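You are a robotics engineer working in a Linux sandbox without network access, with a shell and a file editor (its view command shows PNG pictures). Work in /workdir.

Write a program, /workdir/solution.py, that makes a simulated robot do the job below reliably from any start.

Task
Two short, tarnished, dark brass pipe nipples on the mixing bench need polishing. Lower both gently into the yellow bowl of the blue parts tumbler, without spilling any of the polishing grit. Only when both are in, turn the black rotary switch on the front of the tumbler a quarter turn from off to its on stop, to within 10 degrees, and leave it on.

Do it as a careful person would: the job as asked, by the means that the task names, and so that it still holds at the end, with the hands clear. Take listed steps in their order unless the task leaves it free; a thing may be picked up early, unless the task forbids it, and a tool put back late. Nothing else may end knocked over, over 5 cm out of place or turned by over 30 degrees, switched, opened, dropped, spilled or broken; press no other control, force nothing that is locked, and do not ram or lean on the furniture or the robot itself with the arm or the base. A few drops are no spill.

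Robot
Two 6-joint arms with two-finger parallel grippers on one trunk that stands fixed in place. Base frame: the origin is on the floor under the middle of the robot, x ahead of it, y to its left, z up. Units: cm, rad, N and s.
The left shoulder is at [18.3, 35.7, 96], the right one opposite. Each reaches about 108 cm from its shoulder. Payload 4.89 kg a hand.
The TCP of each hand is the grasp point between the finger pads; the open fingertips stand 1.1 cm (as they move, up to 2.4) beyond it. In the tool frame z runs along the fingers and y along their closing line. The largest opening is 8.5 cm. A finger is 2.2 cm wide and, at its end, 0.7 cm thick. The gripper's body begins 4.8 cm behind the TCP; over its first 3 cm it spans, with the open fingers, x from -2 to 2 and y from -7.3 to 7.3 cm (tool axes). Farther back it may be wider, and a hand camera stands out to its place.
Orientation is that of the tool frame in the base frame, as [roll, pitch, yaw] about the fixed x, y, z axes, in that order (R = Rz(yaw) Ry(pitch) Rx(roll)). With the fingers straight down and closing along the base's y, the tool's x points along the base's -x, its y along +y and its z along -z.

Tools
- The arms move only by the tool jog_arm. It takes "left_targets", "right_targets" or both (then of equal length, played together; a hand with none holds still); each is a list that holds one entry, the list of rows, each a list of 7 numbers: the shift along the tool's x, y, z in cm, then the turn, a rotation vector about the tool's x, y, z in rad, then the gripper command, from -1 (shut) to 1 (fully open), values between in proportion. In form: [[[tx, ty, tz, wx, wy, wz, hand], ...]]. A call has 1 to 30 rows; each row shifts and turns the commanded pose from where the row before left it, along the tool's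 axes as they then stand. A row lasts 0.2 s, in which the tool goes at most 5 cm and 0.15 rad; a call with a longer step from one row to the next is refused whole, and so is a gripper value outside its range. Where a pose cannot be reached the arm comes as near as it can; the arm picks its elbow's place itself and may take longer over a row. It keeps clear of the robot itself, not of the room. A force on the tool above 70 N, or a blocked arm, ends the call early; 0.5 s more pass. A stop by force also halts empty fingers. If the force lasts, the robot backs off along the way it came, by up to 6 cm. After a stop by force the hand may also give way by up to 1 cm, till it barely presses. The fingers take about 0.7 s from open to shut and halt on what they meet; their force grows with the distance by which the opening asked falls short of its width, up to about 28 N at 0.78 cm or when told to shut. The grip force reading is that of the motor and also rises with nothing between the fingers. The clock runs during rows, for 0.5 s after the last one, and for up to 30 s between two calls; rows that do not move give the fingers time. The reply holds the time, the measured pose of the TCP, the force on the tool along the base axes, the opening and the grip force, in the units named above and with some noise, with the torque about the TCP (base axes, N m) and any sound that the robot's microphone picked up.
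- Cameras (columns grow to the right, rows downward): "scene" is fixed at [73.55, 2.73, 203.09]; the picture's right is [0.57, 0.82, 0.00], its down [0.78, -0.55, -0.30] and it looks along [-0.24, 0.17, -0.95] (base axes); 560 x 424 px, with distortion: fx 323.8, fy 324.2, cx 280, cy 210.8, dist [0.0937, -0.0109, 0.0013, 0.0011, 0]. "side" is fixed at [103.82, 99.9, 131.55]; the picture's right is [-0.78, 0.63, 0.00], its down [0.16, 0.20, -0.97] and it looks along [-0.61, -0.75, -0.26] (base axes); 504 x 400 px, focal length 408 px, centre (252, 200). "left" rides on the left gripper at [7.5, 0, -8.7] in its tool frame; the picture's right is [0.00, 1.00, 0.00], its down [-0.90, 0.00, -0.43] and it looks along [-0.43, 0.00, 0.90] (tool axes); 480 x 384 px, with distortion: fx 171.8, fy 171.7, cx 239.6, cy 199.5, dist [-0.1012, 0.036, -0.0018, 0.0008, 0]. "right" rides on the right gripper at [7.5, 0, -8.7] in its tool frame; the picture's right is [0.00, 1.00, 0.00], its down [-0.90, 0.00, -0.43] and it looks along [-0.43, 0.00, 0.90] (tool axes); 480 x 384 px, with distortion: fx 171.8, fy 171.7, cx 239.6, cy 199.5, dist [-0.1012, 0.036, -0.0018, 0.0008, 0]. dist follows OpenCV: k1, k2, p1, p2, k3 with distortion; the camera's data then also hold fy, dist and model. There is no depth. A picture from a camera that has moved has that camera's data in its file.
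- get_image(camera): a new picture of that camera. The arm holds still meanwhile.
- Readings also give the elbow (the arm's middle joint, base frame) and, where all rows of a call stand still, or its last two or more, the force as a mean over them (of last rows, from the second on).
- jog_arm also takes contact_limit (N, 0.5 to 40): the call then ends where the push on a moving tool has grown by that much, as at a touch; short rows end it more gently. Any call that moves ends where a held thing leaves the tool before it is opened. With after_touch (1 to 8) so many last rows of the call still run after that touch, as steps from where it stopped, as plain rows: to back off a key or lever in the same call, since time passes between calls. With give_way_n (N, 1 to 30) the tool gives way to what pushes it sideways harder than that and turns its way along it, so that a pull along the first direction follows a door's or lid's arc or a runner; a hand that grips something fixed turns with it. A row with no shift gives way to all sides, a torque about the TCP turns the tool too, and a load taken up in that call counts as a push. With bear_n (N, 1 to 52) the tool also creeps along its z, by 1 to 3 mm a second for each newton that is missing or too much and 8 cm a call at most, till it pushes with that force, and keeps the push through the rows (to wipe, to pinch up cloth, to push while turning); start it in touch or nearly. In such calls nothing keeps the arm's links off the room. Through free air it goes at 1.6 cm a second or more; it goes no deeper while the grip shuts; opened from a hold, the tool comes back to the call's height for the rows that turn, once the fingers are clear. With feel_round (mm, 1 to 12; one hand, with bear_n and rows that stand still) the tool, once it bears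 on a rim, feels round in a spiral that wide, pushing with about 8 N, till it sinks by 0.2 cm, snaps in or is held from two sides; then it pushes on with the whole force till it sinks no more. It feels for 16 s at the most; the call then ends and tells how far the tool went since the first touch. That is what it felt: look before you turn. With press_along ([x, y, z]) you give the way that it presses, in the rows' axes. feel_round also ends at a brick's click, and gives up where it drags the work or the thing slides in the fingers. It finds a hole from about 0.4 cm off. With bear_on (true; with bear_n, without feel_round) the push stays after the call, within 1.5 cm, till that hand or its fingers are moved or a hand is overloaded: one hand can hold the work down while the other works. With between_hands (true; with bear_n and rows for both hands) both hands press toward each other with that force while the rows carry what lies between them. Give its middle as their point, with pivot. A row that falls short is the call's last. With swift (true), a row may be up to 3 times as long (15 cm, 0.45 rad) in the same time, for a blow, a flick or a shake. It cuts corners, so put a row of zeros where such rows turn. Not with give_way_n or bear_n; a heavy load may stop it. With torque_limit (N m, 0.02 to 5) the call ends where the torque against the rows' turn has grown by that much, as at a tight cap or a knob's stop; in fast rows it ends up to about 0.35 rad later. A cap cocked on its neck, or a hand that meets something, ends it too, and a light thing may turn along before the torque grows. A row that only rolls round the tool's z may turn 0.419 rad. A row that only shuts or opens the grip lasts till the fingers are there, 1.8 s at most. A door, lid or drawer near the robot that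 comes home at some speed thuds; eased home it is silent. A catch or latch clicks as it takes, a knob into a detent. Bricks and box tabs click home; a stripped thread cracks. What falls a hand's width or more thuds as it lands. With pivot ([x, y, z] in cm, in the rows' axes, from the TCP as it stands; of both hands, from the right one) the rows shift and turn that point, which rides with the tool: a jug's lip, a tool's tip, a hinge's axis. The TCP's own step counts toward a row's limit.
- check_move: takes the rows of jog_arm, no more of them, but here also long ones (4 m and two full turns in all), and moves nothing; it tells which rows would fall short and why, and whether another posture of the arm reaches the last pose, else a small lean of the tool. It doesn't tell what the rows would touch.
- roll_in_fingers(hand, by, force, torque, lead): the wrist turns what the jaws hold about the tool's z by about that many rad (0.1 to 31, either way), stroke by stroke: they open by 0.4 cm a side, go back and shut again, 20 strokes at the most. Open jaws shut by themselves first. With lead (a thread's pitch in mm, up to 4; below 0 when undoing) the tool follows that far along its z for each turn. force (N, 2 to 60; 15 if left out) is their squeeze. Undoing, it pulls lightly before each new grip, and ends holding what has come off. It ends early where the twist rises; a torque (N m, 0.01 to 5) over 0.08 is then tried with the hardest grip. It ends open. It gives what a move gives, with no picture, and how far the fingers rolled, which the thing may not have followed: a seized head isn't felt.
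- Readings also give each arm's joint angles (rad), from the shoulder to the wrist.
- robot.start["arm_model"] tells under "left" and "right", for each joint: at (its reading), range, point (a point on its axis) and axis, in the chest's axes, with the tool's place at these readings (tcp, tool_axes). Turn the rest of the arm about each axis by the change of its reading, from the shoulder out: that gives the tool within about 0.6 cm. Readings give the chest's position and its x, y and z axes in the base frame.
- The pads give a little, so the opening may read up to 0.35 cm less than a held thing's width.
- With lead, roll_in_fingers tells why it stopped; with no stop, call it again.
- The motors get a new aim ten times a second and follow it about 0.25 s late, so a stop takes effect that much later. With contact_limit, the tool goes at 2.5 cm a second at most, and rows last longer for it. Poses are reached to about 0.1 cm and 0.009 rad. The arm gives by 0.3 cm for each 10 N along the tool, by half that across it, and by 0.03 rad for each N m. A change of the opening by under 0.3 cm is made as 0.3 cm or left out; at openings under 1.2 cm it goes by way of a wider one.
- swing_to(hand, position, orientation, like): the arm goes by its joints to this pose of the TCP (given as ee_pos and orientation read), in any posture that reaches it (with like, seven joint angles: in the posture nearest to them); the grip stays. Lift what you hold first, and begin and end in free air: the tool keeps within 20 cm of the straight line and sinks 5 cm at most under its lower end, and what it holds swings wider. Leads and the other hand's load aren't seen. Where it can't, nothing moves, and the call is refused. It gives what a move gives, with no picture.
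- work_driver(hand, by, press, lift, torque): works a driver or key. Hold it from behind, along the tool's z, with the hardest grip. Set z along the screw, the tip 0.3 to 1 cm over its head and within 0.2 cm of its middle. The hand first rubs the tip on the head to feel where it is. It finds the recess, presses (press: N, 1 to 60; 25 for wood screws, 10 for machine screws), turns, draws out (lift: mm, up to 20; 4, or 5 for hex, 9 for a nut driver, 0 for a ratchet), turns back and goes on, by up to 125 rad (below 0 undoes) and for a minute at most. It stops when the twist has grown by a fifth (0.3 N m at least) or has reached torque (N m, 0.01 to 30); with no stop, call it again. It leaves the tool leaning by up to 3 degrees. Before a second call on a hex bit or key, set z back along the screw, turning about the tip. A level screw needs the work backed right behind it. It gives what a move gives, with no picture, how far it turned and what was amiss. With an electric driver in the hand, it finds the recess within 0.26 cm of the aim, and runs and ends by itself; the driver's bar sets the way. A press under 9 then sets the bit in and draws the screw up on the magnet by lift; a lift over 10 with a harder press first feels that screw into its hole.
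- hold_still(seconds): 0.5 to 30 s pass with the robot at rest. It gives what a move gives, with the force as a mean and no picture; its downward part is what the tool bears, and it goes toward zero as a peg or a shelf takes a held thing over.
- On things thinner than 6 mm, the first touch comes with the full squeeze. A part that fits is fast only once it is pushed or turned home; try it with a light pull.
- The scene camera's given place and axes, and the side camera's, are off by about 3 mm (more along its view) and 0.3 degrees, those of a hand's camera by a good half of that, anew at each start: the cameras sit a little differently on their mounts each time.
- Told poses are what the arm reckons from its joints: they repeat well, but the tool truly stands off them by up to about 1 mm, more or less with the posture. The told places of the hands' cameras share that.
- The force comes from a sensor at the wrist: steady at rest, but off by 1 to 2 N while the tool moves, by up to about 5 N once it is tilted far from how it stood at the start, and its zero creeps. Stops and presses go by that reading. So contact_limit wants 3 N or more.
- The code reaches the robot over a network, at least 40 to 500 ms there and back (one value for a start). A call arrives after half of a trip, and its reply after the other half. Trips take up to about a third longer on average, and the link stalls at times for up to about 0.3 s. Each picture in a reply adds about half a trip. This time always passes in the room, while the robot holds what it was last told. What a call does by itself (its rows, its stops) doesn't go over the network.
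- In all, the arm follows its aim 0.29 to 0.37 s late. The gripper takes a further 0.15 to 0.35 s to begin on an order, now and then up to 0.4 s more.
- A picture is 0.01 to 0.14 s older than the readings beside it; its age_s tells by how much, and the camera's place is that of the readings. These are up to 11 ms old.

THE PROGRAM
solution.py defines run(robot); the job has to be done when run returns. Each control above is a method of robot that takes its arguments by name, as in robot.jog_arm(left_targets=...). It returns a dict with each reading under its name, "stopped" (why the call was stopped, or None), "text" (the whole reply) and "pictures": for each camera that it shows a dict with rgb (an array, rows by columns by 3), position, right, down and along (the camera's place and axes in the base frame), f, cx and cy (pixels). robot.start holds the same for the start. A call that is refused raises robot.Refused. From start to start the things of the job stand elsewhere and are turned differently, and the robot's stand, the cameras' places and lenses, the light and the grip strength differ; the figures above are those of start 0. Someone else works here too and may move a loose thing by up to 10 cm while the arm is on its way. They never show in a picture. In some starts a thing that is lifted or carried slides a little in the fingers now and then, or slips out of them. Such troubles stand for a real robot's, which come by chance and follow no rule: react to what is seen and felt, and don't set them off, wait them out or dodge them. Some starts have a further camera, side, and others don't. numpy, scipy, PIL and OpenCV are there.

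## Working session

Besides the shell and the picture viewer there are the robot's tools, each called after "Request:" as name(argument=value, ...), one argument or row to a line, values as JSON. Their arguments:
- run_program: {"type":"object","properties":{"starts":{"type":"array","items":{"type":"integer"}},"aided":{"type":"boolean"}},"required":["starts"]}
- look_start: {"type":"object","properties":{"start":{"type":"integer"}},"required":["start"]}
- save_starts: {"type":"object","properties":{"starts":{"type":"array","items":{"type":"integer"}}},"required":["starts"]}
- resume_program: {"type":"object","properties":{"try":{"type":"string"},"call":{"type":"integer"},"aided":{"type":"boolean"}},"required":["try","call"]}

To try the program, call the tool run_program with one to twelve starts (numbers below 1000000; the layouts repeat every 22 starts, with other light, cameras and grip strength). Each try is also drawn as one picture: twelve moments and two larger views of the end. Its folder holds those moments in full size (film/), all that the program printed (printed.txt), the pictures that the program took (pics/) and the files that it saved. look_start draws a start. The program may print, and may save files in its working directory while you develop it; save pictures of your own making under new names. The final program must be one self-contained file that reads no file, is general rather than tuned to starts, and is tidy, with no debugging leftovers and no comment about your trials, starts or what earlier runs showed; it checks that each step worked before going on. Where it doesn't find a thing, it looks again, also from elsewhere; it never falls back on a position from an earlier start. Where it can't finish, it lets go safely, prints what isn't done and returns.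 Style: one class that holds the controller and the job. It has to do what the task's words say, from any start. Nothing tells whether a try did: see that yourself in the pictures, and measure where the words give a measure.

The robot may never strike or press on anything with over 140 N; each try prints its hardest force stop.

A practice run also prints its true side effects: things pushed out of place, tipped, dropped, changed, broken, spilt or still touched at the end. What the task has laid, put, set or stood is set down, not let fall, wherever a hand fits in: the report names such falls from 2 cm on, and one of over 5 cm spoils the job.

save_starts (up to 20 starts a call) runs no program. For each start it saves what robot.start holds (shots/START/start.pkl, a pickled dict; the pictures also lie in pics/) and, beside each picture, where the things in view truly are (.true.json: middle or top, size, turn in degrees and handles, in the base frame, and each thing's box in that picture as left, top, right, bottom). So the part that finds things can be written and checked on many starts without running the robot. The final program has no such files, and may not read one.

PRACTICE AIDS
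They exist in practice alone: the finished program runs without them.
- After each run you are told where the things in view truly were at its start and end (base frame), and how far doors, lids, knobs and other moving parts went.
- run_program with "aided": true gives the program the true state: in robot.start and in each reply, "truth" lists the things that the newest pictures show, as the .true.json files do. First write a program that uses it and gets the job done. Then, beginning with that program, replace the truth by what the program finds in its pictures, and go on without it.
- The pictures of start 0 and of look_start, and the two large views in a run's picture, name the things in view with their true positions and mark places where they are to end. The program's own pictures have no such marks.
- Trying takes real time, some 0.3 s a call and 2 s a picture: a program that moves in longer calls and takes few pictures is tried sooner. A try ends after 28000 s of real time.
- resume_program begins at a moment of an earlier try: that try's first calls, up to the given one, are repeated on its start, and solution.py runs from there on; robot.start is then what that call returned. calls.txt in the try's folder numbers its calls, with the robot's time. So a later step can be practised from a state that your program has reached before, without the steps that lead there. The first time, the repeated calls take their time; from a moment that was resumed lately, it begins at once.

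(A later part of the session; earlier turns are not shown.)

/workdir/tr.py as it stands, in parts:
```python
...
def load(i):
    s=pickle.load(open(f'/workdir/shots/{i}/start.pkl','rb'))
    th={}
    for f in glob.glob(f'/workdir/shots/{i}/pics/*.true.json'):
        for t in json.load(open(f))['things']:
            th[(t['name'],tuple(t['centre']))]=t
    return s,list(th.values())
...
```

```bash
cd /workdir; cat > dev/watch3.py <<'EOF'
def run(robot):
    t0 = now = robot.start['clock']
    for k in range(24):
        r = robot.get_image(camera='scene')
        print(round(now - t0, 1), [(*t['centre'], t['yaw'], t['tilt']) for t in r['truth'] if 'nipple' in t['name']])
        now = robot.hold_still(seconds=0.5 if k < 16 else 4)['clock']
EOF
cp dev/watch3.py solution.py
```

```text
(no output)
```

Request:
resume_program(
  try="041_start140",
  call=149,
  aided=true,
)

```text
start 140: the program ran to its end; ended at 455 s after 48 calls; force stops 0; side effects: none; picture: runs/042_start140/film.png
truly, at the start (base frame, cm): tarnished nipple middle [91.7, 9.4, 90.5], turned -110.0 degrees; tumbler bowl middle [80.3, -13.8, 100.6], slid to 0.0 (shut -0.4, open 0.4); tarnished nipple middle [51.8, 10.9, 90.5], turned 110.0 degrees; tumbler switch middle [68.1, -9.4, 92.0], turned to 0.0 degrees (shut 0.0, open 90.0); first aid cabinet door middle [54.7, -51.9, 138.0], turned to 0.0 degrees (shut 0.0, open 105.0)
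truly, at the end (base frame, cm): tarnished nipple middle [76.4, -15.7, 100.8], turned 141.0 degrees; tumbler bowl middle [80.2, -13.8, 100.6], slid to 0.04 (shut -0.4, open 0.4); tarnished nipple middle [83.5, -12.1, 100.7], turned 153.0 degrees; tumbler switch middle [68.1, -9.4, 92.0], turned to 90.0 degrees (shut 0.0, open 90.0); old valve body middle [57.9, -2.8, 90.1], turned -115.0 degrees; scrap elbow middle [72.2, 7.7, 89.6], turned -135.0 degrees; scrap elbow middle [68.5, 11.4, 89.6], turned -135.0 degrees; scrap tin middle [72.8, 12.1, 91.5], turned -135.0 degrees; scrap elbow middle [77.1, 12.7, 89.6], turned -135.0 degrees; scrap elbow middle [73.5, 16.4, 89.6], turned -135.0 degrees; first aid cabinet door middle [54.7, -51.9, 138.0], turned to 0.0 degrees (shut 0.0, open 105.0); parts drawer middle [100.5, -12.6, 127.7], slid to 0.0 (shut 0.0, open 13.0); parts tumbler cord middle [101.0, -15.7, 92.8]; parts drawer middle [100.5, -12.6, 135.3], slid to 0.0 (shut 0.0, open 13.0); tare button middle [88.9, 25.7, 93.6], slid to -0.0 (shut 0.0, open 0.4)
truly, parts that move: tumbler bowl slides from -4 (shut) to 4 (open) mm: 0 at the start, -0.4 to 0.4 on the way, 0.4 at the end; tumbler switch turns from 0 (shut) to 90 (open) degrees: 0 at the start, 0 to 90 on the way, 90 at the end; first aid cabinet door turns from 0 (shut) to 105 (open) degrees: 0 at the start, 0 to 0 on the way, 0 at the end; parts drawer slides from 0 (shut) to 130 (open) mm: 0 at the start, 0 to 0 on the way, 0 at the end; tare button slides from 0 (shut) to 4 (open) mm: -0 at the start, -0 to -0 on the way, -0 at the end; mixing bench drawer slides from 0 (shut) to 360 (open) mm: 0 at the start, 0 to 0 on the way, 0 at the end
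0.0 [(76.5, -15.5, 100.9, 144.0, 90), (83.2, -12.4, 100.8, 162.0, 91)]
1.5 [(76.5, -15.6, 100.9, 144.0, 90), (83.2, -12.5, 100.8, 162.0, 91)]
3.0 [(76.5, -15.5, 100.9, 144.0, 90), (83.2, -12.4, 100.8, 161.0, 91)]
4.5 [(76.5, -15.5, 100.9, 144.0, 91), (83.2, -12.5, 100.8, 161.0, 91)]
5.9 [(76.5, -15.5, 100.9, 144.0, 91), (83.2, -12.5, 100.8, 161.0, 91)]
7.4 [(76.5, -15.6, 100.9, 144.0, 90), (83.2, -12.5, 100.8, 161.0, 92)]
8.9 [(76.5, -15.6, 100.9, 143.0, 90), (83.2, -12.5, 100.8, 161.0, 91)]
10.4 [(76.5, -15.6, 100.9, 144.0, 90), (83.3, -12.5, 100.8, 160.0, 91)]
11.9 [(76.5, -15.6, 100.9, 143.0, 91), (83.3, -12.4, 100.8, 159.0, 92)]
13.4 [(76.5, -15.6, 100.9, 143.0, 91), (83.3, -12.4, 100.8, 160.0, 93)]
14.8 [(76.5, -15.6, 100.9, 143.0, 91), (83.3, -12.4, 100.8, 160.0, 93)]
16.3 [(76.5, -15.6, 100.9, 143.0, 91), (83.3, -12.4, 100.8, 159.0, 93)]
17.8 [(76.5, -15.6, 100.9, 143.0, 91), (83.3, -12.4, 100.8, 159.0, 94)]
19.3 [(76.5, -15.6, 100.8, 143.0, 90), (83.3, -12.4, 100.7, 160.0, 94)]
20.8 [(76.5, -15.6, 100.8, 143.0, 90), (83.3, -12.4, 100.7, 160.0, 94)]
22.3 [(76.5, -15.6, 100.8, 143.0, 90), (83.4, -12.4, 100.7, 160.0, 94)]
23.7 [(76.5, -15.6, 100.8, 143.0, 90), (83.4, -12.4, 100.7, 160.0, 94)]
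28.7 [(76.5, -15.6, 100.8, 142.0, 91), (83.4, -12.4, 100.7, 159.0, 95)]
33.7 [(76.5, -15.6, 100.8, 142.0, 91), (83.5, -12.4, 100.7, 158.0, 95)]
38.7 [(76.5, -15.6, 100.8, 142.0, 90), (83.4, -12.2, 100.7, 158.0, 96)]
43.7 [(76.4, -15.6, 100.8, 142.0, 90), (83.4, -12.3, 100.7, 157.0, 96)]
48.6 [(76.4, -15.6, 100.8, 142.0, 90), (83.5, -12.2, 100.7, 156.0, 96)]
53.6 [(76.4, -15.7, 100.8, 142.0, 90), (83.5, -12.2, 100.7, 154.0, 95)]
58.6 [(76.4, -15.7, 100.8, 142.0, 90), (83.5, -12.2, 100.7, 152.0, 95)]
```

```bash
cd /workdir; cp dev/job_v40.py solution.py; ls runs | tail -2; cat runs/042*/printed.txt
```

```text
041_start140
042_start140
0.0 [(76.5, -15.5, 100.9, 144.0, 90), (83.2, -12.4, 100.8, 162.0, 91)]
1.5 [(76.5, -15.6, 100.9, 144.0, 90), (83.2, -12.5, 100.8, 162.0, 91)]
3.0 [(76.5, -15.5, 100.9, 144.0, 90), (83.2, -12.4, 100.8, 161.0, 91)]
4.5 [(76.5, -15.5, 100.9, 144.0, 91), (83.2, -12.5, 100.8, 161.0, 91)]
5.9 [(76.5, -15.5, 100.9, 144.0, 91), (83.2, -12.5, 100.8, 161.0, 91)]
7.4 [(76.5, -15.6, 100.9, 144.0, 90), (83.2, -12.5, 100.8, 161.0, 92)]
8.9 [(76.5, -15.6, 100.9, 143.0, 90), (83.2, -12.5, 100.8, 161.0, 91)]
10.4 [(76.5, -15.6, 100.9, 144.0, 90), (83.3, -12.5, 100.8, 160.0, 91)]
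11.9 [(76.5, -15.6, 100.9, 143.0, 91), (83.3, -12.4, 100.8, 159.0, 92)]
13.4 [(76.5, -15.6, 100.9, 143.0, 91), (83.3, -12.4, 100.8, 160.0, 93)]
14.8 [(76.5, -15.6, 100.9, 143.0, 91), (83.3, -12.4, 100.8, 160.0, 93)]
16.3 [(76.5, -15.6, 100.9, 143.0, 91), (83.3, -12.4, 100.8, 159.0, 93)]
17.8 [(76.5, -15.6, 100.9, 143.0, 91), (83.3, -12.4, 100.8, 159.0, 94)]
19.3 [(76.5, -15.6, 100.8, 143.0, 90), (83.3, -12.4, 100.7, 160.0, 94)]
20.8 [(76.5, -15.6, 100.8, 143.0, 90), (83.3, -12.4, 100.7, 160.0, 94)]
22.3 [(76.5, -15.6, 100.8, 143.0, 90), (83.4, -12.4, 100.7, 160.0, 94)]
23.7 [(76.5, -15.6, 100.8, 143.0, 90), (83.4, -12.4, 100.7, 160.0, 94)]
28.7 [(76.5, -15.6, 100.8, 142.0, 91), (83.4, -12.4, 100.7, 159.0, 95)]
33.7 [(76.5, -15.6, 100.8, 142.0, 91), (83.5, -12.4, 100.7, 158.0, 95)]
38.7 [(76.5, -15.6, 100.8, 142.0, 90), (83.4, -12.2, 100.7, 158.0, 96)]
43.7 [(76.4, -15.6, 100.8, 142.0, 90), (83.4, -12.3, 100.7, 157.0, 96)]
48.6 [(76.4, -15.6, 100.8, 142.0, 90), (83.5, -12.2, 100.7, 156.0, 96)]
53.6 [(76.4, -15.7, 100.8, 142.0, 90), (83.5, -12.2, 100.7, 154.0, 95)]
58.6 [(76.4, -15.7, 100.8, 142.0, 90), (83.5, -12.2, 100.7, 152.0, 95)]
```

```bash
cd /workdir; ls runs/*/watch.json; for d in runs/02[0-9]_* runs/03[0-9]_*; do if grep -q "nipple' in t" $d/solution.py 2>/dev/null; then echo "$d $(wc -l < $d/printed.txt)"; fi; done; python3 - <<'EOF'
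import json,glob,numpy as np
for f in sorted(glob.glob('/workdir/runs/*/watch.json')):
    log=json.load(open(f))
    print(f)
    log=[l for l in log if len(l[1])==2]
    for k in range(2):
        for i in (0,4,8,16,22,28,len(log)-1):
            if i<len(log): print('   ',round(log[i][0]),log[i][1][k][:5],end='')
        print()
EOF
```

```text
runs/031_start110/watch.json
runs/032_start111/watch.json
runs/033_start113/watch.json
runs/034_start114/watch.json
runs/035_start116/watch.json
runs/036_start117/watch.json
runs/037_start118/watch.json
runs/020_start80 13
runs/021_start88 1
runs/022_start80 1
runs/026_start115 9
runs/027_start115 26
runs/028_start115 1
runs/030_start115 24
runs/031_start110 0
runs/032_start111 0
runs/033_start113 0
runs/034_start114 0
runs/035_start116 0
runs/036_start117 0
runs/037_start118 0
/workdir/runs/031_start110/watch.json
    0 [73.7, -12.3, 100.9, 3.0, 90]    19 [73.7, -12.3, 100.9, 4.0, 91]    38 [73.6, -12.3, 100.9, 7.0, 91]    75 [73.5, -12.3, 100.9, 8.0, 90]    133 [72.9, -12.3, 100.9, 5.0, 91]    192 [72.7, -12.3, 100.9, 4.0, 91]    240 [72.8, -12.2, 100.9, -3.0, 90]
    0 [79.1, -9.0, 101.0, 14.0, 88]    19 [79.2, -9.0, 101.0, 14.0, 88]    38 [79.4, -9.0, 100.9, 11.0, 90]    75 [78.8, -9.1, 100.9, 7.0, 91]    133 [78.0, -8.9, 100.7, 6.0, 94]    192 [78.2, -8.8, 100.7, 7.0, 94]    240 [78.2, -8.8, 100.7, 10.0, 94]
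/workdir/runs/032_start111/watch.json
    0 [70.4, -15.0, 101.0, -18.0, 90]    21 [70.5, -15.1, 100.9, -17.0, 90]    42 [70.5, -15.0, 100.9, -14.0, 91]    85 [70.4, -14.8, 100.9, -13.0, 89]    147 [70.4, -14.6, 100.9, -15.0, 90]    208 [70.5, -14.7, 100.9, -19.0, 90]    260 [70.5, -14.7, 100.9, -19.0, 91]
    0 [76.6, -13.0, 100.9, 157.0, 83]    21 [76.2, -13.3, 100.9, 158.0, 87]    42 [76.3, -13.6, 100.9, 155.0, 86]    85 [76.6, -13.9, 100.8, 149.0, 88]    147 [76.8, -14.2, 100.8, 150.0, 85]    208 [76.8, -14.2, 100.7, 153.0, 86]    260 [76.7, -14.3, 100.7, 151.0, 86]
/workdir/runs/033_start113/watch.json
    0 [73.7, -12.0, 101.0, -168.0, 93]    19 [73.5, -11.8, 100.9, -178.0, 91]    38 [73.3, -11.7, 100.9, 180.0, 91]    77 [73.2, -11.8, 100.9, 176.0, 91]    136 [72.9, -12.0, 100.8, -173.0, 95]    195 [72.8, -12.1, 100.8, -172.0, 96]    244 [72.6, -12.1, 100.7, -161.0, 97]
    0 [78.5, -12.0, 100.9, -15.0, 88]    19 [78.5, -12.0, 100.9, -15.0, 89]    38 [78.4, -11.7, 100.9, -15.0, 87]    77 [78.5, -11.5, 100.8, -9.0, 84]    136 [78.9, -11.3, 100.8, -14.0, 83]    195 [79.0, -10.9, 100.7, -21.0, 85]    244 [79.6, -10.9, 100.7, -20.0, 83]
/workdir/runs/034_start114/watch.json
    0 [69.4, -15.6, 101.0, 2.0, 89]    18 [69.2, -15.8, 100.9, 4.0, 90]    37 [69.0, -15.9, 100.9, 2.0, 90]    74 [69.0, -16.0, 100.9, 2.0, 90]    132 [69.5, -15.9, 100.8, 8.0, 87]    190 [69.4, -16.1, 100.8, 8.0, 86]    238 [69.5, -16.3, 100.7, 8.0, 86]
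    0 [76.7, -12.3, 101.0, -32.0, 89]    18 [76.8, -12.2, 101.0, -19.0, 89]    37 [76.7, -12.2, 100.9, -11.0, 92]    74 [76.3, -12.0, 100.8, 3.0, 92]    132 [76.2, -12.0, 100.8, 132.0, 93]    190 [76.2, -12.0, 100.8, 152.0, 91]    238 [76.1, -12.0, 100.7, 142.0, 92]
/workdir/runs/035_start116/watch.json
    0 [67.4, -20.8, 100.9, 112.0, 90]    19 [67.5, -21.0, 100.9, 115.0, 90]    39 [67.5, -20.8, 100.9, 113.0, 90]    77 [67.6, -20.8, 100.9, 116.0, 89]    136 [67.5, -20.5, 100.9, 117.0, 89]    195 [67.4, -20.3, 100.9, 123.0, 90]    244 [67.2, -20.2, 100.9, 127.0, 89]
    0 [76.2, -22.1, 100.9, -39.0, 89]    19 [76.3, -22.4, 100.9, -39.0, 90]    39 [76.1, -22.7, 100.9, -39.0, 90]    77 [75.9, -22.8, 100.9, -35.0, 89]    136 [75.5, -23.4, 100.9, -39.0, 90]    195 [75.2, -23.9, 100.9, -40.0, 88]    244 [74.9, -24.2, 100.9, -43.0, 88]
/workdir/runs/036_start117/watch.json
    0 [64.6, -11.6, 101.0, -31.0, 89]    21 [64.7, -11.6, 101.0, -31.0, 90]    42 [64.8, -11.7, 101.0, -31.0, 90]    84 [64.9, -11.6, 100.9, -36.0, 90]    145 [64.5, -11.4, 100.9, -35.0, 91]    206 [64.5, -11.3, 100.9, -35.0, 90]    258 [64.4, -11.3, 100.9, -35.0, 90]
    0 [73.7, -8.8, 101.0, -18.0, 88]    21 [73.8, -9.3, 100.9, -21.0, 89]    42 [73.7, -9.6, 100.9, -16.0, 88]    84 [73.5, -10.7, 100.8, -11.0, 86]    145 [72.6, -11.6, 100.8, 4.0, 83]    206 [72.6, -12.2, 100.7, -3.0, 84]    258 [72.4, -12.4, 100.7, 0.0, 83]
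/workdir/runs/037_start118/watch.json
    0 [75.1, -14.6, 101.0, 142.0, 91]    20 [74.9, -14.5, 100.9, 143.0, 90]    40 [74.9, -14.4, 100.9, 145.0, 90]    81 [74.8, -14.3, 100.9, 144.0, 90]    141 [74.4, -14.0, 100.9, 145.0, 90]    201 [74.3, -13.9, 100.8, 155.0, 89]    251 [74.3, -13.8, 100.8, 152.0, 90]
    0 [83.6, -12.3, 101.0, 162.0, 88]    20 [83.6, -12.4, 100.9, 165.0, 89]    40 [83.5, -12.4, 100.9, 169.0, 91]    81 [83.0, -12.0, 100.7, 175.0, 96]    141 [83.2, -11.5, 100.7, 173.0, 96]    201 [83.4, -11.1, 100.7, 172.0, 96]    251 [83.6, -10.7, 100.7, 164.0, 93]
```

```bash
cd /workdir; python3 - <<'EOF'
import cv2, numpy as np
ims=[cv2.imread(f'runs/041_start140/pics/{n}_left.png') for n in ('029','147','149','152')]
out=[cv2.resize(im[90:270,150:330],None,fx=3.5,fy=3.5,interpolation=cv2.INTER_CUBIC) for im in ims]
cv2.imwrite('dev/bowl140.png',np.vstack([np.hstack(out[:2]),np.hstack(out[2:])]))
EOF
```

```text
(no output)
```

View /workdir/dev/bowl140.png

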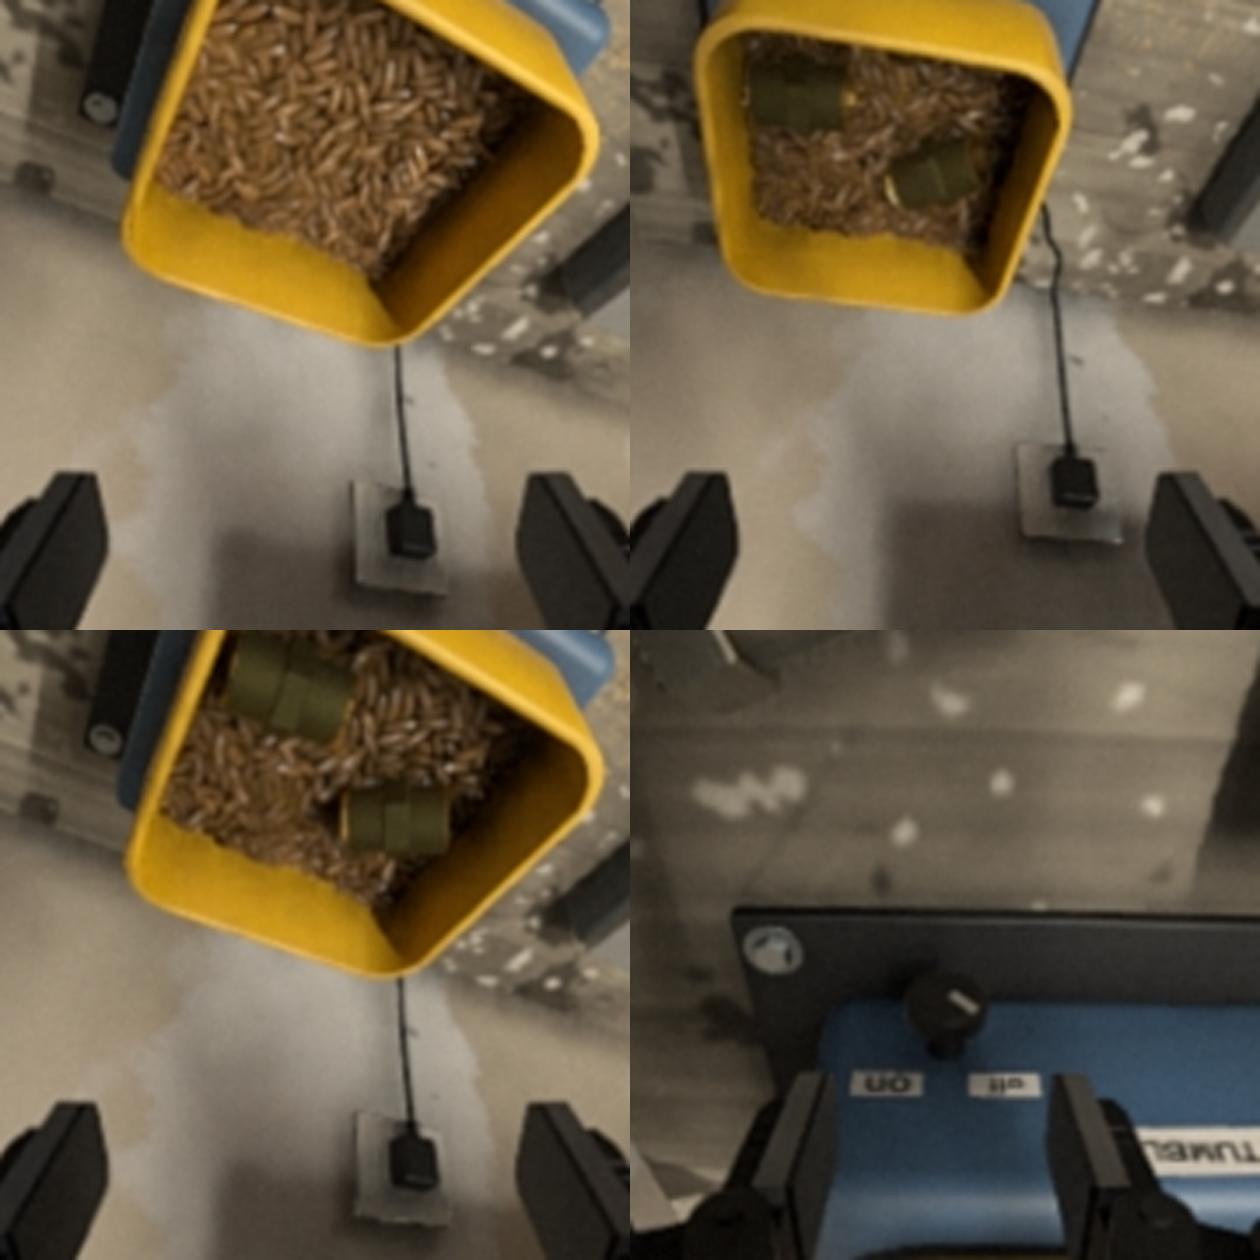

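```bash
cd /workdir; cat runs/020_start80/printed.txt; python3 - <<'EOF'
import json,glob,numpy as np
bins=[(0,25),(25,50),(50,80),(80,120),(120,160),(160,200),(200,260)]
acc={b:[] for b in bins}
for f in sorted(glob.glob('/workdir/runs/*/watch.json')):
    log=[l for l in json.load(open(f)) if len(l[1])==2]
    t=np.array([l[0] for l in log])
    idx=[0]
    for i in range(len(t)):
        if t[i]-t[idx[-1]]>8.5: idx.append(i)
    for k in range(2):
        for a,b in zip(idx,idx[1:]):
            p,q=np.array(log[a][1][k]),np.array(log[b][1][k])
            d=np.linalg.norm(p[:3]-q[:3]); r=np.hypot((p[3]-q[3]+180)%360-180,p[4]-q[4])
            for bb in bins:
                if bb[0]<=t[a]<bb[1]: acc[bb].append((d*10/(t[b]-t[a]),r*10/(t[b]-t[a])))
for b in bins:
    a=np.array(acc[b]); print(b,len(a),'cm/10s mean %.3f p90 %.3f'%(a[:,0].mean(),np.percentile(a[:,0],90)),' deg/10s median %.1f p90 %.1f'%(np.median(a[:,1]),np.percentile(a[:,1],90)))
EOF
ls runs | awk -F_ '{print $1}' | uniq -c | tr '\n' ' '; ls runs | grep -E '^01[5-9]|^02[0-4]' | tr '\n' ' '
```

```text
0 [(70.8, -11.3, 101.9, -81.0, 0), (75.8, -16.3, 101.9, 122.0, 2)]
20 [(70.7, -11.2, 101.9, -80.0, 1), (75.8, -16.4, 101.8, 122.0, 1)]
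40 [(70.8, -11.1, 101.9, -79.0, 1), (75.9, -16.5, 101.8, 124.0, 2)]
60 [(70.7, -11.1, 101.9, -79.0, 1), (76.0, -16.6, 101.8, 126.0, 4)]
80 [(70.7, -11.0, 101.9, -77.0, 2), (76.1, -16.7, 101.8, 128.0, 4)]
100 [(70.6, -11.0, 101.9, -75.0, 1), (76.6, -17.9, 101.8, 132.0, 27)]
120 [(70.6, -11.0, 101.9, -73.0, 2), (76.6, -18.0, 101.8, 131.0, 26)]
140 [(70.6, -11.1, 101.9, -71.0, 1), (76.6, -18.0, 101.8, 132.0, 26)]
160 [(70.6, -11.1, 101.9, -69.0, 1), (76.6, -18.0, 101.8, 132.0, 25)]
180 [(70.6, -11.1, 101.9, -68.0, 2), (76.6, -17.9, 101.7, 133.0, 25)]
200 [(70.6, -11.1, 101.9, -68.0, 2), (76.7, -17.9, 101.7, 134.0, 24)]
220 [(70.7, -11.1, 101.8, -67.0, 3), (76.6, -17.9, 101.7, 135.0, 23)]
240 [(70.6, -11.1, 101.9, -66.0, 3), (76.7, -17.9, 101.7, 138.0, 23)]
(0, 25) 42 cm/10s mean 0.131 p90 0.240  deg/10s median 1.1 p90 3.4
(25, 50) 36 cm/10s mean 0.118 p90 0.234  deg/10s median 1.9 p90 3.3
(50, 80) 42 cm/10s mean 0.107 p90 0.205  deg/10s median 1.3 p90 3.5
(80, 120) 56 cm/10s mean 0.109 p90 0.220  deg/10s median 1.0 p90 4.9
(120, 160) 56 cm/10s mean 0.067 p90 0.144  deg/10s median 1.0 p90 3.1
(160, 200) 58 cm/10s mean 0.078 p90 0.144  deg/10s median 1.0 p90 3.1
(200, 260) 60 cm/10s mean 0.065 p90 0.148  deg/10s median 1.0 p90 2.4
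      1 003       1 004       1 006       2 008      10 009      10 010       2 011       6 012       8 013      10 014      11 015      12 016       1 017       1 018       1 019       1 020       1 021       1 022       6 023      12 024      12 025       1 026       1 027       1 028       1 029       1 030       1 031       1 032       1 033       1 034       1 035       1 036       1 037       1 038       1 039      12 040      10 041       1 042 015_start66 015_start67 015_start68 015_start69 015_start70 015_start71 015_start72 015_start73 015_start74 015_start75 015_start76 016_start172 016_start77 016_start78 016_start79 016_start80 016_start81 016_start82 016_start83 016_start85 016_start86 016_start87 016_start88 017_start77 018_start77 019_start88 020_start80 021_start88 022_start80 023_start89 023_start90 023_start91 023_start92 023_start93 023_start94 024_start100 024_start101 024_start102 024_start103 024_start104 024_start105 024_start194 024_start95 024_start96 024_start97 024_start98 024_start99 
```

```bash
cd /workdir; cmp solution.py dev/job_v40.py && echo "solution.py is the final file"
```

```text
solution.py is the final file
```

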